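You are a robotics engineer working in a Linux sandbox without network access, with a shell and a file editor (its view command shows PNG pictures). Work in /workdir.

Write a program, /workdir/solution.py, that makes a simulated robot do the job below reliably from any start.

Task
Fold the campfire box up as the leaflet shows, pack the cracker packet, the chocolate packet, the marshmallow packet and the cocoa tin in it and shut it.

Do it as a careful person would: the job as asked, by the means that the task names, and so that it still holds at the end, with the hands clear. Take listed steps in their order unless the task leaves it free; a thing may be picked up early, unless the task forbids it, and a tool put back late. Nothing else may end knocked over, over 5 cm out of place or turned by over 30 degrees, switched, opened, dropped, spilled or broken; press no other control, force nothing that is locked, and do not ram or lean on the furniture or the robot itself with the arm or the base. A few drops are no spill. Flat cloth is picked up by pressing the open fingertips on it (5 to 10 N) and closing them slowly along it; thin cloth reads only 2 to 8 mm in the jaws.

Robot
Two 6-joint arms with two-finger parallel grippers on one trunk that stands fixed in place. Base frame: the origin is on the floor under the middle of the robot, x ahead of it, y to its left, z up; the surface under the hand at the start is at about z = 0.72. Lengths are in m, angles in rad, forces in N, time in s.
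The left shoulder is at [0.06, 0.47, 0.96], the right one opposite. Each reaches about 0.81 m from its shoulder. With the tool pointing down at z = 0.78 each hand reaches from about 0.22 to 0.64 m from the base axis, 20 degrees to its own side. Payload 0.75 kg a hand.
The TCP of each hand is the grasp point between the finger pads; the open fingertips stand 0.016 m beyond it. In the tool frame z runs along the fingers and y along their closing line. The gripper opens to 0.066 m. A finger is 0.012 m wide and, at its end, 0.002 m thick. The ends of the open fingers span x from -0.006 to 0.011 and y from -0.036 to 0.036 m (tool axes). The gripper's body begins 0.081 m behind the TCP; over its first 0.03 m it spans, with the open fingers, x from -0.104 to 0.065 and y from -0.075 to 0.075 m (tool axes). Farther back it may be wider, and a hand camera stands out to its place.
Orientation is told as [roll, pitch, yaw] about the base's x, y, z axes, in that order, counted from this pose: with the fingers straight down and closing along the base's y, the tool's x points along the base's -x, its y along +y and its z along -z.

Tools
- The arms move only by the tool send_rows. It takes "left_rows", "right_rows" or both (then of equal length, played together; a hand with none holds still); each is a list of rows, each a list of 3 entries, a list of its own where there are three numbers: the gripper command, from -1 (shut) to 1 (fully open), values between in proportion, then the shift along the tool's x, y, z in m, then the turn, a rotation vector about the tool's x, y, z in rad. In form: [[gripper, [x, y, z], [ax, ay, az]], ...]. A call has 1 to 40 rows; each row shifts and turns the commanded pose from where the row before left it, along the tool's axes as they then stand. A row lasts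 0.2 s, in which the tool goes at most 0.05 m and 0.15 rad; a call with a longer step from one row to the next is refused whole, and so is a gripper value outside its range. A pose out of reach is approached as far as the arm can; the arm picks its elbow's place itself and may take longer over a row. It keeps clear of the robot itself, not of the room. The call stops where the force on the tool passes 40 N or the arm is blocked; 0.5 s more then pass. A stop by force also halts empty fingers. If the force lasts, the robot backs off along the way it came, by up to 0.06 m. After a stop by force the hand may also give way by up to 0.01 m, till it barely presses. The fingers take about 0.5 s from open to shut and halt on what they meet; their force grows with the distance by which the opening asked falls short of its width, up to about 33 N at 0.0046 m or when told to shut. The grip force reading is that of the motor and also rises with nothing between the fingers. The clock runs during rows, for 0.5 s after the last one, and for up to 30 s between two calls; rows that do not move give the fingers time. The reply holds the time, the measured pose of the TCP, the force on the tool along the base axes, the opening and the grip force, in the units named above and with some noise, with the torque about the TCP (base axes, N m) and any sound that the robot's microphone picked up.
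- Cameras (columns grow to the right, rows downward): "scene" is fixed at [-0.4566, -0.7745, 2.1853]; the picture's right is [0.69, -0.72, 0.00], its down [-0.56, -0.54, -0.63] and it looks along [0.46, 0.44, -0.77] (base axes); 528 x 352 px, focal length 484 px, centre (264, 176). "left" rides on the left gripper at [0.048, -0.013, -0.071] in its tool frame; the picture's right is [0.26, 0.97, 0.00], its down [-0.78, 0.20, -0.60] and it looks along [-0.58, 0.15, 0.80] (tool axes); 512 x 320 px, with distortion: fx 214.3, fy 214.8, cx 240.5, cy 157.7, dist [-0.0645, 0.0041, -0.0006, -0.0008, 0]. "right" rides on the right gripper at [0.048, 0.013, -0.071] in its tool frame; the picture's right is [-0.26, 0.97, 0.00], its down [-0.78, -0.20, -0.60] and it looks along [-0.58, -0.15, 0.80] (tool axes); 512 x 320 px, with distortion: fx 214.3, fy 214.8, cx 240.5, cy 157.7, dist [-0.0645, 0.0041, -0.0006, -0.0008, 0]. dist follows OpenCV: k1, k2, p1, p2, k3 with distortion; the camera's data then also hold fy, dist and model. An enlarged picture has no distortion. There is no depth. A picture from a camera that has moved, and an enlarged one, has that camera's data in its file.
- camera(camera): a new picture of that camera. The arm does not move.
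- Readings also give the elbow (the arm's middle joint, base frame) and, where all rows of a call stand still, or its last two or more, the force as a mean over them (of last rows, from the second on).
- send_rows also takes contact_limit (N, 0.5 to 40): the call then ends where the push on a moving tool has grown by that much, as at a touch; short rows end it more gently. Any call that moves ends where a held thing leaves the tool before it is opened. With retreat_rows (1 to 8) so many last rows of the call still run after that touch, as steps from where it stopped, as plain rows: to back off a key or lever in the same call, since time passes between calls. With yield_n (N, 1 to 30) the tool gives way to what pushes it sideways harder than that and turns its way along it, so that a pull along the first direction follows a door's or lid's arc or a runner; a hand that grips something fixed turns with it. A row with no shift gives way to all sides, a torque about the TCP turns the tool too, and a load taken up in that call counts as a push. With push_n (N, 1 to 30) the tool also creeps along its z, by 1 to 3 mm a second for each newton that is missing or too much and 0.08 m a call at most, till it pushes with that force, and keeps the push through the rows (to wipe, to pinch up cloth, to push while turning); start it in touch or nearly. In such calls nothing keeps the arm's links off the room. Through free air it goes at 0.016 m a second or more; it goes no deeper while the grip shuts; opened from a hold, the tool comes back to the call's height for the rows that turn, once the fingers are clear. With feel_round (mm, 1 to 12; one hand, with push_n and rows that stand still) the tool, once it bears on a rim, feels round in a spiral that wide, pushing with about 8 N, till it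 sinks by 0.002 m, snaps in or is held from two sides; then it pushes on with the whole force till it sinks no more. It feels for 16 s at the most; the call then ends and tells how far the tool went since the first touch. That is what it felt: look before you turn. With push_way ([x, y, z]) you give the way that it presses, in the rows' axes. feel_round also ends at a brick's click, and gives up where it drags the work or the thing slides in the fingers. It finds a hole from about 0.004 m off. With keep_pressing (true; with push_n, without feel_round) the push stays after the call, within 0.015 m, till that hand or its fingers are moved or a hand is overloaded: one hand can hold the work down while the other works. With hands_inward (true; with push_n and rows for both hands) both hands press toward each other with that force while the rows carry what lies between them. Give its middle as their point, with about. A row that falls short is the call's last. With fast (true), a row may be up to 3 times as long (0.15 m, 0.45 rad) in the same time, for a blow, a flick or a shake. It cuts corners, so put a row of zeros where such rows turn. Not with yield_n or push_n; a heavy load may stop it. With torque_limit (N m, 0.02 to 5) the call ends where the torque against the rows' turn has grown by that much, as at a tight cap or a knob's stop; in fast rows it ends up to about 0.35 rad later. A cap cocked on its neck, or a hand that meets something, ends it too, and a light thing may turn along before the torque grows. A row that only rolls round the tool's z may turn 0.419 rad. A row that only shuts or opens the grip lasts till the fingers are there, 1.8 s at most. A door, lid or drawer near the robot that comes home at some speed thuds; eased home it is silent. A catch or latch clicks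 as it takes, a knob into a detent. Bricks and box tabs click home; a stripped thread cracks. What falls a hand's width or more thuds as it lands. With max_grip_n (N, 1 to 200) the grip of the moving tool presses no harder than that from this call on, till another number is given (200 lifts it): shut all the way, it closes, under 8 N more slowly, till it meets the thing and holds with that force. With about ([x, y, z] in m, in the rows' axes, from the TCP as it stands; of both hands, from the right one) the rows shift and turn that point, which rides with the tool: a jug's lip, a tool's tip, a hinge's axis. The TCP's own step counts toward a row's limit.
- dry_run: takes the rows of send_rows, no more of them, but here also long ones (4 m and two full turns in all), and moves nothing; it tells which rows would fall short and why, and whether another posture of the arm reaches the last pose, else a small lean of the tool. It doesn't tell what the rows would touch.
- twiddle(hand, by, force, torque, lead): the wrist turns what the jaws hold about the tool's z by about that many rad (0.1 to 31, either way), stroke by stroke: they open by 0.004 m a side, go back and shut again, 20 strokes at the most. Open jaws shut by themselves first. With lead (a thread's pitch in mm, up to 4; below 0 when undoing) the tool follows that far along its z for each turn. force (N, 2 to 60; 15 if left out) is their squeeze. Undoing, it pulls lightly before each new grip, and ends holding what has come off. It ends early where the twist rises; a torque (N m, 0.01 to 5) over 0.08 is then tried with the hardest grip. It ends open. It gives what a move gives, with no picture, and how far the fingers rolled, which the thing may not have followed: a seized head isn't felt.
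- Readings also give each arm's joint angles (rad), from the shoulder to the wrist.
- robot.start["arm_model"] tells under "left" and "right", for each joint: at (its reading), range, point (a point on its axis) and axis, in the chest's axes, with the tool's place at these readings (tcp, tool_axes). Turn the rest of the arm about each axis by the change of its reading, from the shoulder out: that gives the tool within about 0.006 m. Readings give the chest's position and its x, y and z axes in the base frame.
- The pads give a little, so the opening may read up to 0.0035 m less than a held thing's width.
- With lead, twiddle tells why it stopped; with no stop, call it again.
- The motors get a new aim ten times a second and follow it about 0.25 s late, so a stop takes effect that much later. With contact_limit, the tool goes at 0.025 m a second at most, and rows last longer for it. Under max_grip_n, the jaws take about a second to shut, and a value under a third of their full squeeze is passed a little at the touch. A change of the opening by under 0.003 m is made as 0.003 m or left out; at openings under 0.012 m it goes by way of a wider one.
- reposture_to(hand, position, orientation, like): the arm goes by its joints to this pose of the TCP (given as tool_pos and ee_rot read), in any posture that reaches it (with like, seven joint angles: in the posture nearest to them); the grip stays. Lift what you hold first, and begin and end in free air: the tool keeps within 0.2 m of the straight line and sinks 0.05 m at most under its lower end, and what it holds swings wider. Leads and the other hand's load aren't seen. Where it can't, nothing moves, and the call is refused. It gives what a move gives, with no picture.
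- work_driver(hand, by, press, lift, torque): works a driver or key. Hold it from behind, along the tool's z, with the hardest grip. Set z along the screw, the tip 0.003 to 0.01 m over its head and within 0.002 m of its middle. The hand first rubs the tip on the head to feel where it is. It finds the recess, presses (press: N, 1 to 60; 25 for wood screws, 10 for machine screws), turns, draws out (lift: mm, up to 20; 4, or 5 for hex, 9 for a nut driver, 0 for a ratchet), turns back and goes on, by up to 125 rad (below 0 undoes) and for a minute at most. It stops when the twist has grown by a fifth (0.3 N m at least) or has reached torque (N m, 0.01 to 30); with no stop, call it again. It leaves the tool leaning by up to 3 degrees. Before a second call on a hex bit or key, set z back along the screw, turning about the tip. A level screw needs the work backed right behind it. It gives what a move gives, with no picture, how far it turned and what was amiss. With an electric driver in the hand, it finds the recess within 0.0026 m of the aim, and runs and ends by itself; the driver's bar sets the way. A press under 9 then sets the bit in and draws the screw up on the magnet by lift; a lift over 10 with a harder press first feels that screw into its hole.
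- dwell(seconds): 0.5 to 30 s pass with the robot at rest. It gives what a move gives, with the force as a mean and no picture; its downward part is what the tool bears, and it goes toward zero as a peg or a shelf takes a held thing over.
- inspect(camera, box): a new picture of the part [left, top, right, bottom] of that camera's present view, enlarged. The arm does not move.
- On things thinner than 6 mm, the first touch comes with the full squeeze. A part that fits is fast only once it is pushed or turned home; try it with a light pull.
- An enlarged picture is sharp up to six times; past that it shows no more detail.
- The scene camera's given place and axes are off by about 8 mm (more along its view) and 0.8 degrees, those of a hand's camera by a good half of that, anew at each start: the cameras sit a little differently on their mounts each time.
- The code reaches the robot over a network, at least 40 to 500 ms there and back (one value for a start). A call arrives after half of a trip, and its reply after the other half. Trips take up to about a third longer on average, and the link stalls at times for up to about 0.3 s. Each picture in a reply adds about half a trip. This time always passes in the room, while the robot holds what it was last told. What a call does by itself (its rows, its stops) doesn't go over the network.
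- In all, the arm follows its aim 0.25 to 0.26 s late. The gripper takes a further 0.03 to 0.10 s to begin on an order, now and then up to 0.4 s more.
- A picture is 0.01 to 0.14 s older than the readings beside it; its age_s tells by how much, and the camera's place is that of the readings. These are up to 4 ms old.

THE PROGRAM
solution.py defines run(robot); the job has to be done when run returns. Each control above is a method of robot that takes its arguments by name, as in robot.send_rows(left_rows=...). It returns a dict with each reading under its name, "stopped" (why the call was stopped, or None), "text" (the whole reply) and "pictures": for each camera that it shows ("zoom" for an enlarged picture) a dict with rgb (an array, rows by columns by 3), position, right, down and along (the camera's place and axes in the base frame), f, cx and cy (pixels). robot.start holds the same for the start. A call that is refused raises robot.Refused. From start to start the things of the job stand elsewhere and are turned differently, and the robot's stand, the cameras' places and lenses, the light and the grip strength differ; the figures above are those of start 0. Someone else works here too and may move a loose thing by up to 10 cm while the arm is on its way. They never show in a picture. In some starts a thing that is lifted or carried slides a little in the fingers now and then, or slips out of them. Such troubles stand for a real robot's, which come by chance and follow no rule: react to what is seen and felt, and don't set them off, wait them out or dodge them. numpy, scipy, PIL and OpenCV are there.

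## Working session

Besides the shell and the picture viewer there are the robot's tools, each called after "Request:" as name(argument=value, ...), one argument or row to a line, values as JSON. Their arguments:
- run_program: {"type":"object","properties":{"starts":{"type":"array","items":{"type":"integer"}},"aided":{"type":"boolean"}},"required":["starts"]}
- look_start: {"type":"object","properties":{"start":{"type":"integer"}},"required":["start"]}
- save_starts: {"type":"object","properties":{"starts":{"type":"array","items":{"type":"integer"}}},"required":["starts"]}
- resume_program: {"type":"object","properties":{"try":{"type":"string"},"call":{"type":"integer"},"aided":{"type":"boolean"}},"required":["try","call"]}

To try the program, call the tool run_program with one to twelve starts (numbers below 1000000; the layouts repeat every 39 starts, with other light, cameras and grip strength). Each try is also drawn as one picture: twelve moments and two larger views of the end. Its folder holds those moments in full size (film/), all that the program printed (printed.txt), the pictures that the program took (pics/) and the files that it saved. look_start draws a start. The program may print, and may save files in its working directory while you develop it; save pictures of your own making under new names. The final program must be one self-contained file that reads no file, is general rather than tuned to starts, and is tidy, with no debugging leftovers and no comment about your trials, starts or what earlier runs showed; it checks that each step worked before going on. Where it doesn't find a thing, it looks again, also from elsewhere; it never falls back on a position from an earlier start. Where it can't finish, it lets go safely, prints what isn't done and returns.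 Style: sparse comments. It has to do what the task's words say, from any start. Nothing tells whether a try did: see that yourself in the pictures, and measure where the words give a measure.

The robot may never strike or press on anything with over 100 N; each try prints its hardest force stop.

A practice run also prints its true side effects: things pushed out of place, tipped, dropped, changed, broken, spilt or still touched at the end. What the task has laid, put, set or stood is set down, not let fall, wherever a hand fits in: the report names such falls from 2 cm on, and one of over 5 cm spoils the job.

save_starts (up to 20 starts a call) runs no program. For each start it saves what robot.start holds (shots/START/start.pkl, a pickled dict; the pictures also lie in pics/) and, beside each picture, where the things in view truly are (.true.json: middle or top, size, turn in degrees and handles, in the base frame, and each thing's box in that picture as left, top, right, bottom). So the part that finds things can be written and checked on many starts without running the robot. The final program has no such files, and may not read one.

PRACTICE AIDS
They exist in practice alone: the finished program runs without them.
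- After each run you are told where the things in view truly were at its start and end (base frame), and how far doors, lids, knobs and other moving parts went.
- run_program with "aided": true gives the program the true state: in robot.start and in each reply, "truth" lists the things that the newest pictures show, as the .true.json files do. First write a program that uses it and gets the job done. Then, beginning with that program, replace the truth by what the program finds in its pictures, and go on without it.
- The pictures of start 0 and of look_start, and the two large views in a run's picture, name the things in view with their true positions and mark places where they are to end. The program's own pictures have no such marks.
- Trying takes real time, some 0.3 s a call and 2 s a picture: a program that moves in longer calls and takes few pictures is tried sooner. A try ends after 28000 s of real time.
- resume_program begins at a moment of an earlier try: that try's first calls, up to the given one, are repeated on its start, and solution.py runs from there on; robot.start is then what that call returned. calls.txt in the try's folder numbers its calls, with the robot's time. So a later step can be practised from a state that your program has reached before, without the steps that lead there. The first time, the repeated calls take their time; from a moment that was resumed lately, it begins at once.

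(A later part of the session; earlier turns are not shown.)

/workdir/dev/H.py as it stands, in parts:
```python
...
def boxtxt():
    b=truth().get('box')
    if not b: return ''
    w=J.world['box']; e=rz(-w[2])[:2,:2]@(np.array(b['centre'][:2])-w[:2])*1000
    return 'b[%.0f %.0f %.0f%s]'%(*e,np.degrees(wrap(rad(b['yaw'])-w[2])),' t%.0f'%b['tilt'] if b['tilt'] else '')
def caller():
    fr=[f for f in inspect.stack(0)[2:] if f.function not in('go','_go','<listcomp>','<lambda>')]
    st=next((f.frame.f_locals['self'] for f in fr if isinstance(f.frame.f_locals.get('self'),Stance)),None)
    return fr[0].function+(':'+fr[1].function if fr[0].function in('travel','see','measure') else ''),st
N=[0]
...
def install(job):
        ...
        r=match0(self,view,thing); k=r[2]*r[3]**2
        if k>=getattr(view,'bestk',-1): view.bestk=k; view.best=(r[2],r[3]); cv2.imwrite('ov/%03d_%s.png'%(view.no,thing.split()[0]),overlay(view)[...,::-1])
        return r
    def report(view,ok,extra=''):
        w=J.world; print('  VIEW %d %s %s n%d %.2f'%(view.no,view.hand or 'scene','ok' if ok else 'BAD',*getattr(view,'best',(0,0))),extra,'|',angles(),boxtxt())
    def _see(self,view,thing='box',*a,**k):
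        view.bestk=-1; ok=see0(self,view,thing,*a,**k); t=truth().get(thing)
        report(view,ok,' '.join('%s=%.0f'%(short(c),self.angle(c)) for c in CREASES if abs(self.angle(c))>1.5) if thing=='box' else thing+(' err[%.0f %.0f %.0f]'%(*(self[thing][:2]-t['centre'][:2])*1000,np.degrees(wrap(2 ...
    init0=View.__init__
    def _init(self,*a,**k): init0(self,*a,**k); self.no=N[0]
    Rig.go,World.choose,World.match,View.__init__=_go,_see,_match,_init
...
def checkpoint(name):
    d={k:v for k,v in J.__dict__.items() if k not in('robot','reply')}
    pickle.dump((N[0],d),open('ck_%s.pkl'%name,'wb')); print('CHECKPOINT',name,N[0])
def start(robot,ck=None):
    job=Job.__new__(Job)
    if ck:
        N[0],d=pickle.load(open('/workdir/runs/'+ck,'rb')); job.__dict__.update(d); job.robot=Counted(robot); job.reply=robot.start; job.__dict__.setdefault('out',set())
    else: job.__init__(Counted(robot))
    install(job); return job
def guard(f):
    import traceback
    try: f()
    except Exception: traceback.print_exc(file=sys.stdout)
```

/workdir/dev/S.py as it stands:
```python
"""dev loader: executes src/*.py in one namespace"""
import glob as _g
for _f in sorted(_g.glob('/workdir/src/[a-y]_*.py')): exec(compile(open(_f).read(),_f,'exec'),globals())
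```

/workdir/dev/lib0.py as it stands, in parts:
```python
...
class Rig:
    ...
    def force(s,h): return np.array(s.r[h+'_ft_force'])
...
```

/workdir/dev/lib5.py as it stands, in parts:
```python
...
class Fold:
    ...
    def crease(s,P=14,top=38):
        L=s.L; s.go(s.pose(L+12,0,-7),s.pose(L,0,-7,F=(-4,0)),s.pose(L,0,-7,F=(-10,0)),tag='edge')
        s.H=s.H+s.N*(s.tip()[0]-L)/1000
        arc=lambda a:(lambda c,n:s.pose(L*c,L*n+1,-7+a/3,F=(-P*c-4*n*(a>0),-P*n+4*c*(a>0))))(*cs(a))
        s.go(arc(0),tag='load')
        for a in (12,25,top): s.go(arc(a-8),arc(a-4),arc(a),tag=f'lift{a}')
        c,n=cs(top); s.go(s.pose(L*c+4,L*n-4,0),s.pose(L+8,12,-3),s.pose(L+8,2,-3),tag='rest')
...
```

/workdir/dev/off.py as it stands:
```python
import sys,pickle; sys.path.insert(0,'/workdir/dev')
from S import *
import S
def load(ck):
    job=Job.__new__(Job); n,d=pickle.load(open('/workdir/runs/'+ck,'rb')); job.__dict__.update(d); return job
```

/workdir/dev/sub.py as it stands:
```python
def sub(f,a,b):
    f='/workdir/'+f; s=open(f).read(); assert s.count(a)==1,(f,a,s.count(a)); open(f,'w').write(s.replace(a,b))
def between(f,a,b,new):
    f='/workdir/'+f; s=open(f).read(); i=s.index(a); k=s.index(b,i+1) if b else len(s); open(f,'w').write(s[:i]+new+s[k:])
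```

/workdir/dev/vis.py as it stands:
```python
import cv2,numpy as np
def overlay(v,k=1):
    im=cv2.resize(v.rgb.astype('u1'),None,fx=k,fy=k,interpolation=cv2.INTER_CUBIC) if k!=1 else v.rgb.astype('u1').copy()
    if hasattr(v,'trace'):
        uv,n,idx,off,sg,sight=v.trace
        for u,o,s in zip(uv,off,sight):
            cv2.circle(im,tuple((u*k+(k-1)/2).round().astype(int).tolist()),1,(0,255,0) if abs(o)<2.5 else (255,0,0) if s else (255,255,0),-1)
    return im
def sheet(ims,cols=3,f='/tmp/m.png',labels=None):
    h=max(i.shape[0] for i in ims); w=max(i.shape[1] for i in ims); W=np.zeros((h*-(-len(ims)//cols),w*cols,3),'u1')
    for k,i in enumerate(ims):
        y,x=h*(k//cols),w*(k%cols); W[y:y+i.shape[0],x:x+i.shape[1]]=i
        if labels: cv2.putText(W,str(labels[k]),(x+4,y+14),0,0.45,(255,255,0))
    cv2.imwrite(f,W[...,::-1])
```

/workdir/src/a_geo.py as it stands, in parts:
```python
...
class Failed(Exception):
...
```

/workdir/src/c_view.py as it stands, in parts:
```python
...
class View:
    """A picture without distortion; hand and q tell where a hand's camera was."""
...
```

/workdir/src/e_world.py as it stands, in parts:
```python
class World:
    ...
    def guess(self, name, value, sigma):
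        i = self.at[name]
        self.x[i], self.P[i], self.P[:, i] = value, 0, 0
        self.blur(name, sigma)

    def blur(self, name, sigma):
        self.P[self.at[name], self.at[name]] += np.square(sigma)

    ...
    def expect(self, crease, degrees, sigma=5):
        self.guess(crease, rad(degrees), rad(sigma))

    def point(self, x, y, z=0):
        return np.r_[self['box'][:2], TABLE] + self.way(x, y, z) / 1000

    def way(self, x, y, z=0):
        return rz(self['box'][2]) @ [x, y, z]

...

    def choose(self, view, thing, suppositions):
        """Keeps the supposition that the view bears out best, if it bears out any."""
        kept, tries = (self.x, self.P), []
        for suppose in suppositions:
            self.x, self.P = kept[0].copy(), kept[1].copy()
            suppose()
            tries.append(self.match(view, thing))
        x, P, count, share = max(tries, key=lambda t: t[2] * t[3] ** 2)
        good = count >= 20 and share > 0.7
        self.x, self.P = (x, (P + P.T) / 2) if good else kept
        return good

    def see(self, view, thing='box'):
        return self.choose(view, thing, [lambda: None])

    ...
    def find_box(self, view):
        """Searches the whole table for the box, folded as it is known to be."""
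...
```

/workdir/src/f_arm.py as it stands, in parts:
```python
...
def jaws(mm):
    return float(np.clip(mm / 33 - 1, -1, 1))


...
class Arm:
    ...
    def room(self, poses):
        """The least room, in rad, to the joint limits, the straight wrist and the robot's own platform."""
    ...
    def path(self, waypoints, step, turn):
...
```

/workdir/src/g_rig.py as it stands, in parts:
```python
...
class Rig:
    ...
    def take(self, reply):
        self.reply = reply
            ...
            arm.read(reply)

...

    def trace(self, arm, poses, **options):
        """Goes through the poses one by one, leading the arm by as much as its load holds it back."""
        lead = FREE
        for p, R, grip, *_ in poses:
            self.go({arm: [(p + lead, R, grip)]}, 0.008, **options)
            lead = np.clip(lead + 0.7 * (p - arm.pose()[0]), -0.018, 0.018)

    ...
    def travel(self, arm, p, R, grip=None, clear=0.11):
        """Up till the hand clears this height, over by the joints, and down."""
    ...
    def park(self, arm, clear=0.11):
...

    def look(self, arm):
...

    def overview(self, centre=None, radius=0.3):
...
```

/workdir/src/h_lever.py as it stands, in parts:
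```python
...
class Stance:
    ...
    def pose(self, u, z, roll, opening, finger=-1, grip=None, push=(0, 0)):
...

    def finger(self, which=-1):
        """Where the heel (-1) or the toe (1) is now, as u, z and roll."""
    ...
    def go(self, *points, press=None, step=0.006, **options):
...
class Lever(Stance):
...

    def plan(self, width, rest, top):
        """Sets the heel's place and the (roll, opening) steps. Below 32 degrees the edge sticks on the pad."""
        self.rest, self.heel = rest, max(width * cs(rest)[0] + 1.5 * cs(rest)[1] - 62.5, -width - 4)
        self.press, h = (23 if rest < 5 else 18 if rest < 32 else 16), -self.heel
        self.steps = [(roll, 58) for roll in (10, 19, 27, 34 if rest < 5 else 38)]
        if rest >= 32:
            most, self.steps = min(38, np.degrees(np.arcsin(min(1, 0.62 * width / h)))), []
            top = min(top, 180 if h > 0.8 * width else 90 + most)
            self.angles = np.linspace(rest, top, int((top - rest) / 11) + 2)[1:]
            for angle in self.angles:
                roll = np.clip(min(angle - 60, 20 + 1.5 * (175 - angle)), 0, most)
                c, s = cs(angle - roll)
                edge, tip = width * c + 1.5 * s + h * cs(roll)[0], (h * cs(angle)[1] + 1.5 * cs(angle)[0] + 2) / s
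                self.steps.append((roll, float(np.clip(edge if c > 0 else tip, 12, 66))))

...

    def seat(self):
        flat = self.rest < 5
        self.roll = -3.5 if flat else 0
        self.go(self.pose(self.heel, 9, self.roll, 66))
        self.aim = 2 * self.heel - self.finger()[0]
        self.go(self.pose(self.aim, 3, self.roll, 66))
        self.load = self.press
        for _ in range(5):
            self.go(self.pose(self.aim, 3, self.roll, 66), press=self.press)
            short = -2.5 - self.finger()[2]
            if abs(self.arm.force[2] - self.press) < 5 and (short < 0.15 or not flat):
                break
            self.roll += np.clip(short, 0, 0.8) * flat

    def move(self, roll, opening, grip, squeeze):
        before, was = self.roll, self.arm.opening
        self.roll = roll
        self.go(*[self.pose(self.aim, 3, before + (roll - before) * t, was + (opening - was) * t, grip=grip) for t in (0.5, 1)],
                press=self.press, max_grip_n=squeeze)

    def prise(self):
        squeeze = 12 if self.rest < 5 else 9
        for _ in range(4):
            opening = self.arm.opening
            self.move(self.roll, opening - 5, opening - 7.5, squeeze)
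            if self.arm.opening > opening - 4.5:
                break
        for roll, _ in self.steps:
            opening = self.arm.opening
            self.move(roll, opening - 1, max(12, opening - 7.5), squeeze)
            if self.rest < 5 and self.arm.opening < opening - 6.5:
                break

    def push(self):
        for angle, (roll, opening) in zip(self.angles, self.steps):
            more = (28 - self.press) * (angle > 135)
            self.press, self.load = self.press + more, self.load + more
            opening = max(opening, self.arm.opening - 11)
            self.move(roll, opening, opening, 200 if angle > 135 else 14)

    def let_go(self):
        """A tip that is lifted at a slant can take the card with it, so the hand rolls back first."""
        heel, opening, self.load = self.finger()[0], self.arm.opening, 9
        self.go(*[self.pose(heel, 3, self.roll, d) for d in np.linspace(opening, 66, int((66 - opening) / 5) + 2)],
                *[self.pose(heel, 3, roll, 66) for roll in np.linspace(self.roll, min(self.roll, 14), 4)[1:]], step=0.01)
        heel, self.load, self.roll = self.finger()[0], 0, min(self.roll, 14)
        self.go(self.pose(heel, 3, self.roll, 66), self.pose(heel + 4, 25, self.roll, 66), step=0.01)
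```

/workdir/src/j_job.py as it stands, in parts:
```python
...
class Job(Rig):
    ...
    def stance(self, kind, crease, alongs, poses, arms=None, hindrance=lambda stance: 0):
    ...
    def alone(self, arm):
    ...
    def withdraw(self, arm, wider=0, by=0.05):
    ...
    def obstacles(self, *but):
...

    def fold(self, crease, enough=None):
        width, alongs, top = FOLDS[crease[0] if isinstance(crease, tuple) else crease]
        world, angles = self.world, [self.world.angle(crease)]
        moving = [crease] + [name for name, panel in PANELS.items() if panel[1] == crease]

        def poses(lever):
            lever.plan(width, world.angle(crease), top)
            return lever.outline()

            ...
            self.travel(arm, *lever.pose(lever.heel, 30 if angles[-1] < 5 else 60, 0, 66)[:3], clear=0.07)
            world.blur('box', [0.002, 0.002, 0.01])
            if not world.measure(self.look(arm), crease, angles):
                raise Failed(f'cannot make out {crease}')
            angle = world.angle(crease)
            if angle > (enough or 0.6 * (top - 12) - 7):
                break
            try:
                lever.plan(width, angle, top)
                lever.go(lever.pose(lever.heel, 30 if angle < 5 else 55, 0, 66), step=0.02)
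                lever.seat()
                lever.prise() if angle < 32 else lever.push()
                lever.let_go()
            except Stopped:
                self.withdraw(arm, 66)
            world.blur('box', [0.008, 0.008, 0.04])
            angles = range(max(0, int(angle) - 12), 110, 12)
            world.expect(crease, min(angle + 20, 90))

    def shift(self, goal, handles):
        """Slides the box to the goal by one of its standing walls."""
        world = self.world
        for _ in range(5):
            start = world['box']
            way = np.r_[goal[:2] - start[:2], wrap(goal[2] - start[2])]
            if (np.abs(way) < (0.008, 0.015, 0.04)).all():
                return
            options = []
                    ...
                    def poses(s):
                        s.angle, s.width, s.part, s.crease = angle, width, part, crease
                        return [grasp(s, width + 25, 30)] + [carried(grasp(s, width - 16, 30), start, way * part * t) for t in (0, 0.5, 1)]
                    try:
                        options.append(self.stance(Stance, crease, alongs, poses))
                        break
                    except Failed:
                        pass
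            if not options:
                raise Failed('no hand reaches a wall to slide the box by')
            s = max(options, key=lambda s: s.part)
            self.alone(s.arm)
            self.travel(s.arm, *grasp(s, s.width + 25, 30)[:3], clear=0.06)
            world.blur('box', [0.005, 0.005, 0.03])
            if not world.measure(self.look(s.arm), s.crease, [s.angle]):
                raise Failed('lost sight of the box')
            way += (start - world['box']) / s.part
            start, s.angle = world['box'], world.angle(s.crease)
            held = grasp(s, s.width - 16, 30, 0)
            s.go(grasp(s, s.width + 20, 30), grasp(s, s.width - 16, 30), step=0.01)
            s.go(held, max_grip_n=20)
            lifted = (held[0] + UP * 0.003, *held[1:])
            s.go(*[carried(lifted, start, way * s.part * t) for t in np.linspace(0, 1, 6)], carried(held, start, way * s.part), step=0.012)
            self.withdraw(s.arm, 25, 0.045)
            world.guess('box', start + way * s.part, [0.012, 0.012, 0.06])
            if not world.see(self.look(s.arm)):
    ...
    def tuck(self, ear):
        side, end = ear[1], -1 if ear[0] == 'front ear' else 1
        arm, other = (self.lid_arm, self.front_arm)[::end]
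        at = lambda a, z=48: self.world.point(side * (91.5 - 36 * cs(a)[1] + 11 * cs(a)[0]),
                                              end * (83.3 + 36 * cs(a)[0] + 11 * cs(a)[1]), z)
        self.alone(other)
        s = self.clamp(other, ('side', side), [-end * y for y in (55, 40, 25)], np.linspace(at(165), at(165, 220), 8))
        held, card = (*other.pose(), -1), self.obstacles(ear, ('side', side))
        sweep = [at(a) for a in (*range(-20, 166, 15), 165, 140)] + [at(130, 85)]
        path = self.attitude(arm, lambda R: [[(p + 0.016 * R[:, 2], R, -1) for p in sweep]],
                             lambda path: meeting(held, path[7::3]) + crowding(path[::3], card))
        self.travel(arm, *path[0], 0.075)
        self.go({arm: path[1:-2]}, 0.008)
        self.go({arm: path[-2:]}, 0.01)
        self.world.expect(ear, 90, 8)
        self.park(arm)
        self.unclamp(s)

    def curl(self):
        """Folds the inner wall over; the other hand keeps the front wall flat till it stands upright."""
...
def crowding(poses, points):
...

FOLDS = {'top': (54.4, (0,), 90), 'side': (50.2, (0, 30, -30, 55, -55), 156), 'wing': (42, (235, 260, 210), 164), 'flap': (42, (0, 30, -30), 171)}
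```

```bash
cd /workdir
python - <<'E'
import sys; sys.path.insert(0,'dev')
from sub import *
between('src/h_lever.py','    def plan(self','    def seat(self','''    def plan(self, width, rest):
        self.width, self.rest = width, rest
        self.heel = max(width * cs(rest)[0] + 1.5 * cs(rest)[1] - 62.5, -width - 4)
        self.press = 23 if rest < 5 else 18
        self.most = 34 if rest < 5 else min(38, np.degrees(np.arcsin(min(1, 0.64 * width / -self.heel))))

    def outline(self):
        return [self.pose(self.heel, z, roll, opening) for z, roll, opening in
                ((55, 0, 66), (3, -3, 66), (3, self.most / 2, 58), (3, self.most, 20), (3, self.most, 66))]

''')
sub('src/h_lever.py',"        for roll, _ in self.steps:\n","        for roll in (10, 19, 27, self.most):\n")
sub('src/h_lever.py','''    def prise(self):
''','''    def prise(self):
        """Below 32 degrees the edge sticks on the toe's pad and is carried up by the roll."""
''')
between('src/h_lever.py','    def push(self):','    def let_go(','''    def push(self, top):
        """From there on the edge slides along the pad, and the closing toe lays the panel over."""
        for angle in np.linspace(self.rest, top, int((top - self.rest) / 11) + 2)[1:]:
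            h, roll = -self.finger()[0], np.clip(min(angle - 58, 20 + 1.5 * (175 - angle)), 0, self.most)
            c, s = cs(angle - roll)
            edge, tip = self.width * c + 1.5 * s + h * cs(roll)[0], (h * cs(angle)[1] + 1.5 * cs(angle)[0] + 1.5) / s
            opening = np.clip(edge if c > 0.05 else min(edge, tip), max(12, self.arm.opening - 11), 66)
            more = (22 - self.press) * (angle > 135)
            self.press, self.load = self.press + more, self.load + more
            self.move(roll, opening, opening, 28 if angle > 135 else 14)
            if opening < 12.5:
                break

''')
sub('src/j_job.py',"lever.plan(width, world.angle(crease), top)","lever.plan(width, world.angle(crease))")
sub('src/j_job.py',"lever.plan(width, angle, top)","lever.plan(width, angle)")
sub('src/j_job.py',"lever.push()","lever.push(top)")
sub('src/j_job.py',"""            if not options:
                raise Failed('no hand reaches a wall to slide the box by')
""","""            if not options:
                break
""")
sub('src/j_job.py',"start, s.angle = world['box'], world.angle(s.crease)","start, s.angle = world['box'], min(world.angle(s.crease) + 6, 91)")
E
cat > /tmp/t.py <<'E'
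import sys; sys.path.insert(0,'/workdir/dev')
from off import *
j=load('042_start2/ck_drag.pkl'); w=j.world; j.out=set()
for st in ((0.405,-0.12),(0.395,-0.14),(0.395,-0.1),(0.385,-0.14),(0.395,-0.01)):
    w.guess('box',[*st,0],0); o=[]
    for c in (('side',-1),('side',1),('wing',-1),('wing',1),'flap'):
        width,alongs,top=FOLDS[c[0] if isinstance(c,tuple) else c]
        for rest in (0,80):
            def poses(l): l.plan(width,rest); return l.outline()
            try:
                l=j.stance(Lever,c,alongs,poses); o.append('%s a%d l%d r%.2f'%(l.arm.name[0],l.at@np.abs(l.way[[1,0,2]]),l.lean,l.arm.room(l.outline())))
            except Failed: o.append('--')
    print(st,' | '.join(o))
E
python /tmp/t.py
```

```text
(0.405, -0.12) r a0 l0 r0.25 | r a-30 l0 r0.17 | r a-30 l0 r0.13 | r a0 l0 r0.19 | l a235 l0 r0.19 | l a260 l0 r0.15 | l a260 l0 r0.11 | l a235 l0 r0.14 | l a0 l0 r0.12 | l a-30 l8 r0.15
(0.395, -0.14) r a0 l0 r0.18 | r a0 l0 r0.18 | r a0 l0 r0.14 | r a0 l0 r0.23 | l a235 l0 r0.16 | l a260 l0 r0.14 | l a260 l8 r0.12 | l a260 l0 r0.18 | l a-30 l0 r0.15 | l a-30 l8 r0.13
(0.395, -0.1) r a0 l0 r0.18 | r a-30 l0 r0.15 | r a-30 l0 r0.12 | r a0 l0 r0.17 | l a235 l0 r0.25 | l a235 l0 r0.17 | l a235 l0 r0.14 | l a235 l0 r0.22 | l a0 l0 r0.20 | l a-30 l0 r0.17
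(0.385, -0.14) r a0 l0 r0.08 | r a0 l0 r0.20 | r a0 l0 r0.18 | r a0 l0 r0.24 | l a235 l0 r0.19 | l a260 l0 r0.16 | l a260 l0 r0.13 | l a235 l0 r0.14 | l a0 l0 r0.13 | l a-30 l8 r0.13
(0.395, -0.01) r a-55 l0 r0.14 | r a-55 l16 r0.14 | -- | r a-55 l-8 r0.15 | l a235 l0 r0.23 | l a235 l0 r0.27 | l a235 l0 r0.14 | l a235 l0 r0.16 | l a0 l0 r0.33 | l a0 l0 r0.31
```

```bash
cd /workdir; python - <<'E'
import sys; sys.path.insert(0,'dev')
from sub import *
sub('src/j_job.py',"(*range(-20, 166, 15), 165, 140)","(*range(-40, 171, 15), 170, 140)")
sub('src/j_job.py',"(0, 30, -30, 55, -55), 156)","(0, 30, -30, 55, -55), 157)")
E
cat > solution.py <<'E'
import sys,os; sys.path.insert(0,'/workdir/dev')
from H import *
def run(robot):
    j=start(robot,'042_start2/ck_drag.pkl'); j.unsure|=set(j.arms.values()); j.out=set(j.arms.values()); guard(lambda:job(j))
def job(j):
    j.fold(('side',-1),50)
    j.shift(np.array([0.395,-0.115,0]),[('side',-1)]); checkpoint('sh')
    j.fold(('side',-1),85); checkpoint('s1')
    j.fold(('side',1),85); checkpoint('s2')
    j.shift(np.array([0.395,-0.01,0]),[('side',-1),('side',1)]); checkpoint('mid')
    for e in (('front ear',-1),('front ear',1),('back ear',1),('back ear',-1)):
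        j.tuck(e)
    for a in j.arms.values(): j.park(a)
    j.world.blur('box',[0.005,0.005,0.03])
    j.world.see(j.overview(j.world.point(0,0),0.25)); checkpoint('ears')
    j.curl(); checkpoint('curl')
E
```

```text
(no output)
```

Request:
resume_program(
  try="042_start2",
  call=35,
  aided=true,
)

```text
start 2: the program ran to its end; ended at 283 s after 120 calls; force stops 0; side effects: none; picture: runs/059_start2/film.png
truly, at the start (base frame, m): campfire box middle [0.41, -0.009, 0.721], turned -7.0 degrees; cracker packet middle [0.58, -0.298, 0.734], turned 128.0 degrees; campfire box inside top [0.411, -0.008, 0.723], turned -7.0 degrees; chocolate packet middle [0.45, -0.364, 0.729], turned -122.0 degrees; marshmallow packet middle [0.596, 0.399, 0.734], turned -98.0 degrees; cocoa tin middle [0.402, 0.413, 0.734], turned 51.0 degrees; campfire box lid flap middle [0.448, 0.309, 0.721], turned to 0.0 degrees (shut 90.0, open 0.0); campfire box lid middle [0.436, 0.207, 0.721], turned to 0.0 degrees (shut 90.0, open 0.0); campfire box left lid wing middle [0.331, 0.223, 0.721], turned to 0.0 degrees (shut 90.0, open 0.0); campfire box left front ear middle [0.282, -0.107, 0.721], turned to -0.0 degrees (shut 90.0, open 0.0); campfire box right lid wing middle [0.542, 0.198, 0.721], turned to 0.0 degrees (shut 90.0, open 0.0); campfire box wall top middle [0.394, -0.149, 0.721], turned to -0.0 degrees (shut 90.0, open 0.0); campfire box front wall middle [0.398, -0.12, 0.721], turned to -0.0 degrees (shut 90.0, open 0.0); campfire box inner wall middle [0.391, -0.176, 0.721], turned to -0.0 degrees (shut 90.0, open 0.0); campfire box back wall middle [0.423, 0.102, 0.721], turned to -0.0 degrees (shut 90.0, open 0.0); campfire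 box left side middle [0.295, 0.004, 0.721], turned to 0.0 degrees (shut 90.0, open 0.0)
truly, at the end (base frame, m): campfire box middle [0.47, -0.085, 0.722], turned 4.0 degrees; cracker packet middle [0.612, -0.301, 0.734], turned 108.0 degrees; campfire box inside top [0.47, -0.084, 0.723], turned 4.0 degrees; chocolate packet middle [0.45, -0.364, 0.729], turned -122.0 degrees; marshmallow packet middle [0.596, 0.399, 0.734], turned -98.0 degrees; cocoa tin middle [0.402, 0.413, 0.734], turned 51.0 degrees; campfire box left front ear middle [0.38, -0.204, 0.746], turned to -1.1 degrees (shut 90.0, open 0.0); campfire box left side middle [0.373, -0.091, 0.746], turned to 77.4 degrees (shut 90.0, open 0.0); campfire box front wall middle [0.477, -0.197, 0.722], turned to 0.0 degrees (shut 90.0, open 0.0); campfire box wall top middle [0.479, -0.225, 0.722], turned to 0.0 degrees (shut 90.0, open 0.0); campfire box inner wall middle [0.481, -0.253, 0.722], turned to 0.0 degrees (shut 90.0, open 0.0); campfire box left back ear middle [0.366, 0.02, 0.746], turned to -1.2 degrees (shut 90.0, open 0.0); campfire box back wall middle [0.463, 0.026, 0.722], turned to 0.0 degrees (shut 90.0, open 0.0); campfire box right front ear middle [0.594, -0.19, 0.722], turned to 0.0 degrees (shut 90.0, open 0.0); campfire box right side middle [0.587, -0.078, 0.722], turned to 0.2 degrees (shut 90.0, open 0.0); campfire box right back ear middle [0.58, 0.033, 0.722], turned to 0.5 degrees (shut 90.0, open 0.0)
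truly, parts that move: campfire box lid flap turns from 90 (shut) to 0 (open) degrees: 0 at the start, 0 to 0 on the way, 0 at the end; campfire box lid turns from 90 (shut) to 0 (open) degrees: 0 at the start, -0.1 to 0 on the way, -0 at the end; campfire box left lid wing turns from 90 (shut) to 0 (open) degrees: 0 at the start, 0 to 0.1 on the way, 0.1 at the end; campfire box left front ear turns from 90 (shut) to 0 (open) degrees: -0 at the start, -5.6 to -0 on the way, -1.1 at the end; campfire box right lid wing turns from 90 (shut) to 0 (open) degrees: 0 at the start, 0 to 0 on the way, 0 at the end; campfire box wall top turns from 90 (shut) to 0 (open) degrees: -0 at the start, -0 to -0 on the way, 0 at the end; campfire box front wall turns from 90 (shut) to 0 (open) degrees: -0 at the start, -0 to 0.1 on the way, 0 at the end; campfire box inner wall turns from 90 (shut) to 0 (open) degrees: -0 at the start, -0 to -0 on the way, 0 at the end
```

```bash
cd /workdir; cat > dev/ov <<'E'
#!/bin/bash
# views, checkpoints, errors and the line before each let_go
/workdir/dev/o $1 | awk '/ let_go / && prev ~ / move /{print prev} /VIEW|CHECK|ERR|Error|Failed|File|NOTE/{print} {prev=$0}'
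E
chmod +x dev/ov; dev/ov | cut -c1-170
```

```text
  VIEW 42 right ok n93 0.97  |  b[5 -1 -0]
#54 114 move r A[-5.6 4.2 33.7] B[39.1 34.0] o53.7 S6 F[7 -11 24] T-0.67 ls=42 b[3 -1 -0]  
  VIEW 58 right ok n120 0.98 ls=16 | ls=16 b[5 -1 0]
#69 138 move r A[-8.8 4.8 37.5] B[30.4 35.0] o49.5 S6 F[9 -9 19] T-0.59 ls=60 b[5 1 0]  
  VIEW 73 right ok n120 0.98 ls=26 | ls=27 b[4 -2 0]
#83 162 move r A[-11.5 5.4 37.9] B[21.2 30.8] o41.4 S2 F[5 -7 2] T-0.30 ls=65 b[15 2 1] ERR stopped in row 4 (right hand): the held thing left the tool; the commanded pos
  VIEW 88 right ok n124 0.98 ls=39 | ls=39 b[4 -2 1]
#102 189 move r A[-16.3 4.0 38.3] B[-8.0 10.6] o10.6 S0 F[12 -12 27] T-0.31 ls=126 b[8 -0 1]  
  VIEW 106 right ok n134 1.00 ls=68 | ls=68 b[3 -2 0]
  VIEW 108 right ok n98 0.94 ls=69 | ls=68 b[2 -1 0]
  VIEW 113 right ok n95 0.90 ls=67 | ls=68 rbe=1 b[3 -2 -0]
  VIEW 115 right ok n107 0.96 ls=68 | ls=68 b[3 -1 0]
  VIEW 120 right ok n87 0.93 ls=68 | ls=68 rbe=1 b[2 -0 -0]
CHECKPOINT sh 120
  VIEW 122 right ok n107 0.99 ls=68 | ls=68 rbe=1 b[4 -1 -0]
#134 244 move r A[-34.0 5.0 38.8] B[-23.8 13.2] o13.0 S1 F[4 -4 5] T-0.22 ls=122 rbe=1 b[24 4 3] ERR stopped in row 2 (right hand): the held thing left the tool; the comm
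  VIEW 139 right ok n145 0.97 ls=80 | ls=76 b[7 1 1]
#149 268 move r A[-46.6 4.5 38.3] B[-27.2 19.9] o24.8 S0 F[1 -1 5] T-0.30 lbe=-1 lfe=-1 ls=118 rbe=1 b[25 5 3] ERR stopped in row 2 (right hand): the held thing left the 
  VIEW 155 right ok n43 0.73 ls=99 | lbe=-1 lfe=-1 ls=77 b[22 -1 0]
CHECKPOINT s1 155
  File "/workdir/dev/H.py", line 70, in guard
  File "solution.py", line 4, in <lambda>
  File "solution.py", line 9, in job
  File "/workdir/src/j_job.py", line 76, in fold
  File "/workdir/src/j_job.py", line 50, in stance
  File "/workdir/src/h_lever.py", line 16, in roomiest
    raise Failed('no pose within reach')
S.Failed: no pose within reach
```

```bash
cd /workdir; dev/o | sed 's/[lr]be=-*[0-9]* //g' | awk '/^#(7[7-9]|8[0-7]|9[4-9]|10[0-4]|12[6-9]|13[0-8]|14[0-9]|15[0-4]) /' | cut -c1-135
```

```text
#77 153 seat r A[-16.8 3.7 -0.3] B[49.0 3.4] o65.8 S0 F[-1 -0 22] T-0.74 ls=27 b[4 1 0]  
#78 154 move r A[-16.8 4.1 -0.3] B[42.9 3.7] o59.7 S0 F[1 -2 21] T-0.51 ls=27 b[4 1 0]  
#79 155 move r A[-16.8 4.0 0.0] B[42.6 4.1] o59.4 S8 F[3 -6 20] T-0.64 ls=28 b[4 1 0]  
#80 157 move r A[-16.7 3.8 9.9] B[39.5 13.7] o57.1 S5 F[2 -3 17] T-0.64 ls=42 b[4 1 0]  
#81 158 move r A[-16.8 4.0 18.5] B[34.8 21.2] o54.4 S6 F[4 -7 20] T-0.67 ls=54 b[4 1 0]  
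#82 160 move r A[-15.1 4.6 26.4] B[29.5 26.8] o49.9 S5 F[5 -6 20] T-0.56 ls=65 b[4 1 0]  
#83 162 move r A[-11.5 5.4 37.9] B[21.2 30.8] o41.4 S2 F[5 -7 2] T-0.30 ls=65 b[15 2 1] ERR stopped in row 4 (right hand): the held thi
#84 164 withdraw r[-73 -28 69] e[1.9 2.5 5.0] F[0 0 -4] o66 ls=39 b[19 6 2]  
#85 165 travel:fold r[-71 -26 99] e[3.6 4.1 6.6] F[3 4 -5] o66 ls=39 b[19 6 2]  
#87 169 travel:fold r[-98 -30 61] e[-0.4 0.3 -0.0] F[1 2 3] o66 ls=39 b[19 6 2]  
#94 178 move r A[-23.8 3.5 -0.0] B[34.9 3.5] o58.7 S1 F[3 -5 19] T-0.66 ls=43 b[4 -1 1]  
#95 179 move r A[-23.2 3.6 2.6] B[28.6 5.9] o51.9 S0 F[4 -6 18] T-0.73 ls=55 b[4 -1 1]  
#96 180 move r A[-23.3 3.9 13.2] B[26.8 15.7] o51.4 S0 F[4 -6 20] T-0.71 ls=65 b[4 -1 1]  
#97 182 move r A[-23.4 4.0 23.6] B[20.5 23.2] o47.9 S0 F[5 -7 20] T-0.71 ls=79 b[4 -1 1]  
#98 183 move r A[-23.7 4.2 34.4] B[15.1 30.8] o47.1 S0 F[6 -8 21] T-0.64 ls=88 b[4 -1 1]  
#99 184 move r A[-23.0 4.3 37.3] B[8.3 28.1] o39.4 S0 F[7 -8 19] T-0.58 ls=98 b[4 -1 1]  
#100 185 move r A[-21.5 4.3 37.8] B[2.5 22.9] o30.4 S0 F[6 -7 19] T-0.10 ls=108 b[4 -1 1]  
#101 187 move r A[-19.0 4.1 38.3] B[-4.0 16.0] o19.1 S0 F[9 -10 20] T-0.29 ls=118 b[6 -1 1]  
#102 189 move r A[-16.3 4.0 38.3] B[-8.0 10.6] o10.6 S0 F[12 -12 27] T-0.31 ls=126 b[8 -0 1]  
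#103 194 let_go r A[-17.6 3.9 13.5] B[46.1 19.2] o65.5 S0 F[-4 8 8] T-0.09 ls=68 b[9 1 1]  
#104 196 let_go r A[-13.9 23.9 13.7] B[50.2 39.5] o66.0 S0 F[-5 8 -5] T0.01 ls=68 b[9 1 1]  
#126 232 seat r A[-43.2 3.6 -0.1] B[22.8 3.5] o66.0 S0 F[-1 2 21] T-0.55 ls=68 b[5 -0 -0]  
#127 234 move r A[-43.4 3.8 19.4] B[17.9 25.4] o65.0 S0 F[4 -6 20] T-0.77 ls=78 b[5 -0 -0]  
#128 236 move r A[-43.6 4.1 29.0] B[12.9 35.4] o64.6 S0 F[5 -4 21] T-0.74 ls=85 b[5 -0 -0]  
#129 237 move r A[-43.4 4.2 37.1] B[3.5 39.6] o58.8 S0 F[6 -5 21] T-0.71 ls=96 b[5 -0 -0]  
#130 238 move r A[-40.4 4.2 38.0] B[-0.5 35.4] o50.7 S0 F[8 -7 22] T-0.56 ls=103 b[5 -0 -0]  
#131 240 move r A[-40.1 4.4 37.8] B[-8.5 29.0] o40.0 S0 F[9 -10 20] T-0.41 ls=115 b[5 -0 -0]  
#132 241 move r A[-39.2 4.3 38.1] B[-15.2 23.1] o30.6 S0 F[9 -8 22] T-0.47 ls=127 b[5 -0 -0]  
#133 242 move r A[-35.5 4.1 38.5] B[-17.1 18.6] o23.4 S0 F[13 -10 27] T-0.13 lfe=-6 ls=136 b[5 -0 -0]  
#134 244 move r A[-34.0 5.0 38.8] B[-23.8 13.2] o13.0 S1 F[4 -4 5] T-0.22 ls=122 b[24 4 3] ERR stopped in row 2 (right hand): the held 
#135 246 withdraw r[-38 6 60] e[2.8 2.1 4.8] F[-0 -0 -5] o66 ls=76 b[38 13 3]  
#136 247 travel:fold r[-37 7 100] e[3.7 3.7 7.1] F[4 6 -4] o66 ls=76 b[38 13 3]  
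#138 252 travel:fold r[-70 -29 61] e[0.7 0.6 -0.1] F[2 2 3] o66 ls=76 b[38 13 3]  
#140 253 fold r[-71 -31 55] e[0.7 -0.9 -0.9] F[-5 -6 1] o66 ls=76 b[7 1 1]  
#141 256 seat r A[-51.8 8.1 0.2] B[14.2 8.3] o66.0 S0 F[4 -4 3] T0.03 ls=76 b[7 1 1]  
#142 257 seat r A[-54.4 3.7 -0.1] B[11.4 3.5] o65.8 S0 F[7 -5 6] T-0.06 ls=76 b[7 1 1]  
#143 258 seat r A[-54.6 3.3 -0.4] B[11.2 2.8] o65.8 S0 F[0 1 21] T-0.49 ls=76 b[7 1 1]  
#144 261 move r A[-55.4 4.0 32.1] B[-0.9 38.2] o64.3 S0 F[6 -5 22] T-0.80 ls=96 b[7 1 1]  
#145 262 move r A[-55.6 4.2 36.6] B[-4.0 42.5] o64.2 S0 F[8 -5 22] T-0.80 ls=99 b[7 1 1]  
#146 263 move r A[-54.8 4.2 36.9] B[-9.8 38.0] o56.3 S0 F[7 -5 21] T-0.63 ls=107 b[7 1 1]  
#147 264 move r A[-53.7 4.2 37.0] B[-16.8 32.0] o46.2 S0 F[9 -8 20] T-0.56 ls=118 b[7 1 1]  
#148 266 move r A[-50.5 4.1 37.5] B[-22.4 25.7] o35.5 S0 F[12 -9 25] T-0.41 ls=130 b[7 1 1]  
#149 268 move r A[-46.6 4.5 38.3] B[-27.2 19.9] o24.8 S0 F[1 -1 5] T-0.30 lfe=-1 ls=118 b[25 5 3] ERR stopped in row 2 (right hand): th
#150 269 withdraw r[-30 -25 66] e[2.9 2.5 7.5] F[-12 -9 2] o66 lfe=-1 ls=77 b[37 12 4]  
#151 270 travel:fold r[-30 -25 100] e[3.2 2.1 7.0] F[2 1 -5] o66 lfe=-1 ls=77 b[37 12 4]  
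#154 283 travel:fold r[-70 -55 61] e[0.6 0.2 0.3] F[1 1 3] o66 lfe=-1 ls=77 b[37 12 4]  
```

```bash
cd /workdir
python - <<'E'
import sys; sys.path.insert(0,'dev')
from sub import *
between('src/h_lever.py','    def move(self','    def let_go(','''    def move(self, roll, opening, inward=0):
        before, was = self.roll, self.arm.opening
        self.roll = roll
        self.go(*[self.pose(self.aim, 3, before + (roll - before) * t, was + (opening - was) * t, grip=33 * (self.arm.grip + 1),
                            push=(-inward, 0)) for t in (0.5, 1)], press=self.press)

    def prise(self):
        """The edge sticks on the toe's pad and is carried up by the roll, till it is steep enough to slide."""
        squeeze, angle = 12 if self.rest < 5 else 9, self.rest
        for _ in range(4):
            opening = self.arm.opening
            self.move(self.roll, opening - 4)
            self.rig.grip(self.arm, opening - 7.5, squeeze)
            if self.arm.opening > opening - 4.5:
                break
        for roll in (10, 19, 27, self.most):
            opening = self.arm.opening
            self.move(roll, opening - 1)
            slant = np.degrees(np.arcsin(cs(self.rest)[1] - self.heel * cs(roll)[1] / self.width))
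            if slant > 33:
                return roll + slant
            self.rig.grip(self.arm, max(12, self.arm.opening - 7), squeeze)
            if self.rest < 5 and self.arm.opening < opening - 7.5:
                break

    def push(self, start, top):
        """The edge slides along the pad, and the closing toe lays the panel over."""
        for angle in np.linspace(start, top, int((top - start) / 11) + 2)[1:]:
            h, roll = -self.finger()[0], np.clip(min(angle - 58, 20 + 1.5 * (175 - angle)), min(self.roll, 20), self.most)
            c, s = cs(angle - roll)
            edge, tip = self.width * c + 1.5 * s + h * cs(roll)[0], (h * cs(angle)[1] + 1.5 * cs(angle)[0] + 1.5) / s
            opening = np.clip(edge if c > 0.05 else min(edge, tip), max(12, self.arm.opening - 11), 66)
            self.move(roll, opening, 4 * (angle > 115))
            self.rig.grip(self.arm, opening, 28 if angle > 135 else 14)
            if opening < 12.5:
                break

    def work(self, top):
        self.seat()
        start = self.prise() if self.rest < 33 else self.rest
        if start:
            self.push(start, top)
        self.let_go()

''')
sub('src/h_lever.py',"self.press = 23 if rest < 5 else 18","self.press = 23 if rest < 5 else 21 if rest > 60 else 18")
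sub('src/g_rig.py','''    def trace(self''','''    def grip(self, arm, opening, most=200):
        arm.grip = jaws(opening)
        self.take(self.robot.send_rows(**{f'{arm.name}_rows': [[arm.grip, [0, 0, 0], [0, 0, 0]]]}, max_grip_n=most))

    def trace(self''')
between('src/j_job.py','    def fold(self','    def shift(','''    def relocate(self, crease=None, angles=()):
        """Finds the box anew from above, with both arms out of the way."""
        for arm in list(self.out):
            self.park(arm)
        for _ in range(2):
            if self.world.find_box(self.overview(np.array([0.4, 0, TABLE]), 0.45)):
                self.world.see(self.overview(self.world.point(0, 75), 0.33))
                return
        raise Failed('the box is not in sight')

    def sighted(self, arm, crease=None, angles=(None,), drift=0.003):
        """Looks for the box with the hand's camera; False if it is not where the hand was sent for."""
        world, view = self.world, self.look(arm)
        expected, kept = world['box'], (world.x, world.P)

        def suppose(angle, spread):
            world.blur('box', np.multiply([1, 1, 4], spread))
            if angle is not None:
                world.expect(crease, angle, 6)

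        for spread, least in ((drift, 0.88), (0.02, 0.85), (0.04, 0.8)):
            if world.choose(view, 'box', [lambda a=a: suppose(a, spread) for a in angles], least):
                return (np.abs(world['box'] - expected) < (0.015, 0.015, 0.08)).all()
        self.relocate()
        return False

    def fold(self, crease, enough):
        width, alongs, top = FOLDS[crease[0] if isinstance(crease, tuple) else crease]
        world, angles, drift = self.world, [self.world.angle(crease)], 0.003
        moving = [crease] + [name for name, panel in PANELS.items() if panel[1] == crease]

        def poses(lever):
            lever.plan(width, world.angle(crease))
            return lever.outline()

        for _ in range(12):
            card = self.obstacles(*moving)
            lever = self.stance(Lever, crease, alongs, poses, None, lambda lever: crowding(lever.outline(), card))
            arm = lever.arm
            self.alone(arm)
            self.travel(arm, *lever.pose(lever.heel, 30 if angles[-1] < 5 else 62, 0, 66)[:3], clear=0.07)
            if not self.sighted(arm, crease, angles, drift):
                continue
            angle = world.angle(crease)
            if angle > enough:
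                return
            try:
                lever.plan(width, angle)
                lever.go(lever.pose(lever.heel, 30 if angle < 5 else 55, 0, 66), step=0.02)
                lever.work(top)
                drift = 0.008
            except Stopped:
                self.withdraw(arm, 66)
                drift = 0.025
            angles = range(max(0, int(angle) - 8), 110, 12)
            world.expect(crease, min(angle + 20, 90))
        raise Failed(f'cannot fold {crease}')

''')
sub('src/e_world.py',"def choose(self, view, thing, suppositions):","def choose(self, view, thing, suppositions, least=0.75):")
sub('src/e_world.py',"share > 0.7\n","share > least\n")
sub('dev/H.py',"    init0=View.__init__\n","""    grip0=Rig.grip
    def _grip(self,arm,*a,**k):
        grip0(self,arm,*a,**k); name,st=caller()
        print('#%d grip'%N[0],('A[%.1f %.1f] B[%.1f %.1f] '%(*st.finger()[:2],*st.finger(1)[:2]) if st else '')+'o%.1f S%.0f Fz%.0f'%(arm.opening,self.reply[arm.name+'_finger_force'],arm.force[2]),angles(),boxtxt(),'ERR '+self.reply['stopped'] if self.reply['stopped'] else '')
    Rig.grip=_grip
    init0=View.__init__
""")
sub('dev/ov',"prev ~ / move /","prev ~ / move | grip /")
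E
```

```text
(no output)
```

Request:
resume_program(
  try="042_start2",
  call=35,
  aided=true,
)

```text
start 2: the program ran to its end; ended at 393 s after 162 calls; force stops 0; side effects: none; picture: runs/060_start2/film.png
truly, at the start (base frame, m): campfire box middle [0.41, -0.009, 0.721], turned -7.0 degrees; cracker packet middle [0.58, -0.298, 0.734], turned 128.0 degrees; campfire box inside top [0.411, -0.008, 0.723], turned -7.0 degrees; chocolate packet middle [0.45, -0.364, 0.729], turned -122.0 degrees; marshmallow packet middle [0.596, 0.399, 0.734], turned -98.0 degrees; cocoa tin middle [0.402, 0.413, 0.734], turned 51.0 degrees; campfire box lid flap middle [0.448, 0.309, 0.721], turned to 0.0 degrees (shut 90.0, open 0.0); campfire box lid middle [0.436, 0.207, 0.721], turned to 0.0 degrees (shut 90.0, open 0.0); campfire box left lid wing middle [0.331, 0.223, 0.721], turned to 0.0 degrees (shut 90.0, open 0.0); campfire box left front ear middle [0.282, -0.107, 0.721], turned to -0.0 degrees (shut 90.0, open 0.0); campfire box right lid wing middle [0.542, 0.198, 0.721], turned to 0.0 degrees (shut 90.0, open 0.0); campfire box wall top middle [0.394, -0.149, 0.721], turned to -0.0 degrees (shut 90.0, open 0.0); campfire box front wall middle [0.398, -0.12, 0.721], turned to -0.0 degrees (shut 90.0, open 0.0); campfire box inner wall middle [0.391, -0.176, 0.721], turned to -0.0 degrees (shut 90.0, open 0.0); campfire box back wall middle [0.423, 0.102, 0.721], turned to -0.0 degrees (shut 90.0, open 0.0); campfire box left side middle [0.295, 0.004, 0.721], turned to 0.0 degrees (shut 90.0, open 0.0)
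truly, at the end (base frame, m): campfire box middle [0.436, -0.098, 0.722], turned 0.0 degrees; cracker packet middle [0.584, -0.299, 0.734], turned 125.0 degrees; campfire box inside top [0.436, -0.096, 0.723], turned 0.0 degrees; chocolate packet middle [0.45, -0.364, 0.729], turned -122.0 degrees; marshmallow packet middle [0.596, 0.399, 0.734], turned -98.0 degrees; cocoa tin middle [0.402, 0.413, 0.734], turned 51.0 degrees; campfire box right side middle [0.552, -0.098, 0.727], turned to 11.8 degrees (shut 90.0, open 0.0); campfire box right front ear middle [0.552, -0.21, 0.727], turned to 0.1 degrees (shut 90.0, open 0.0); campfire box right back ear middle [0.552, 0.014, 0.727], turned to 0.5 degrees (shut 90.0, open 0.0); campfire box front wall middle [0.436, -0.209, 0.722], turned to 0.1 degrees (shut 90.0, open 0.0); campfire box wall top middle [0.436, -0.238, 0.722], turned to 0.0 degrees (shut 90.0, open 0.0); campfire box back wall middle [0.436, 0.014, 0.721], turned to -0.0 degrees (shut 90.0, open 0.0); campfire box inner wall middle [0.436, -0.266, 0.722], turned to 0.0 degrees (shut 90.0, open 0.0); campfire box left side middle [0.342, -0.098, 0.747], turned to 84.6 degrees (shut 90.0, open 0.0); leaflet middle [0.75, 0.006, 0.853], turned -81.0 degrees; campfire box left front ear middle [0.337, -0.21, 0.746], turned to -9.5 degrees (shut 90.0, open 0.0)
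truly, parts that move: campfire box lid flap turns from 90 (shut) to 0 (open) degrees: 0 at the start, 0 to 0 on the way, 0 at the end; campfire box lid turns from 90 (shut) to 0 (open) degrees: 0 at the start, -0.1 to 0 on the way, -0 at the end; campfire box left lid wing turns from 90 (shut) to 0 (open) degrees: 0 at the start, 0 to 0 on the way, 0 at the end; campfire box left front ear turns from 90 (shut) to 0 (open) degrees: -0 at the start, -26.7 to -0 on the way, -9.5 at the end; campfire box right lid wing turns from 90 (shut) to 0 (open) degrees: 0 at the start, 0 to 0 on the way, 0 at the end; campfire box wall top turns from 90 (shut) to 0 (open) degrees: -0 at the start, -0 to -0 on the way, 0 at the end; campfire box front wall turns from 90 (shut) to 0 (open) degrees: -0 at the start, -0 to 0.1 on the way, 0.1 at the end; campfire box inner wall turns from 90 (shut) to 0 (open) degrees: -0 at the start, -0 to -0 on the way, 0 at the end
```

```bash
cd /workdir; dev/ov | cut -c1-170
```

```text
  VIEW 42 right ok n99 0.98  |  b[5 -1 -0]
#57 grip A[-3.4 4.1] B[41.9 27.4] o51.0 S8 Fz26 ls=32 b[5 -1 -0] 
  VIEW 61 right ok n124 0.97 ls=9 | ls=13 b[4 -2 0]
#77 grip A[-8.9 4.5] B[32.1 36.0] o51.7 S5 Fz22 ls=57 b[5 -1 0] 
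  VIEW 81 right ok n119 0.98 ls=24 | ls=28 b[4 -3 0]
#109 grip A[-15.4 4.2] B[-7.6 10.2] o9.9 S0 Fz19 ls=116 b[13 0 0] 
  VIEW 113 right ok n125 1.00 ls=68 | ls=68 b[4 -1 -0]
  VIEW 115 right ok n99 0.94 ls=69 | ls=68 b[2 -2 -0]
  VIEW 120 right ok n94 0.93 ls=67 | ls=68 b[3 -1 -0]
  VIEW 122 right ok n91 0.97 ls=68 | ls=68 b[4 -0 -0]
  VIEW 127 right ok n85 0.90 ls=67 | ls=68 b[2 -0 0]
CHECKPOINT sh 127
  VIEW 129 right ok n108 1.00 ls=68 | ls=68 b[4 -1 -0]
#150 307 move r A[-41.3 5.8 38.1] B[-25.0 18.5] o20.6 S3 F[-3 4 4] T-0.01 lbe=-19 lfe=-19 ls=143 b[9 3 -0] ERR stopped in row 2 (right hand): the held thing left the tool
  VIEW 155 right ok n124 0.99 ls=83 | lbe=-4 lfe=-4 ls=82 b[5 -1 0]
  VIEW 157 right ok n141 1.00 ls=82 | lbe=-4 lfe=-4 ls=82 b[5 -0 -0]
#175 grip A[-56.7 4.2] B[-37.6 18.1] o23.6 S6 Fz24 lbe=-27 lfe=-27 ls=146 b[17 5 2] 
  VIEW 179 right ok n146 0.92 ls=97 | lbe=-10 lfe=-10 ls=85 b[6 0 0]
CHECKPOINT s1 179
  VIEW 181 right ok n97 0.99 ls=97 | lfe=-10 ls=85 b[1 -4 0]
#195 grip A[-10.4 3.5] B[29.0 23.3] o44.1 S0 Fz21 lbe=-10 lfe=-10 ls=85 rs=12 b[-5 -5 -1] 
  File "/workdir/dev/H.py", line 75, in guard
  File "solution.py", line 4, in <lambda>
  File "solution.py", line 9, in job
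  File "/workdir/src/j_job.py", line 102, in fold
  File "/workdir/src/j_job.py", line 50, in stance
  File "/workdir/src/h_lever.py", line 16, in roomiest
    raise Failed('no pose within reach')
S.Failed: no pose within reach
```

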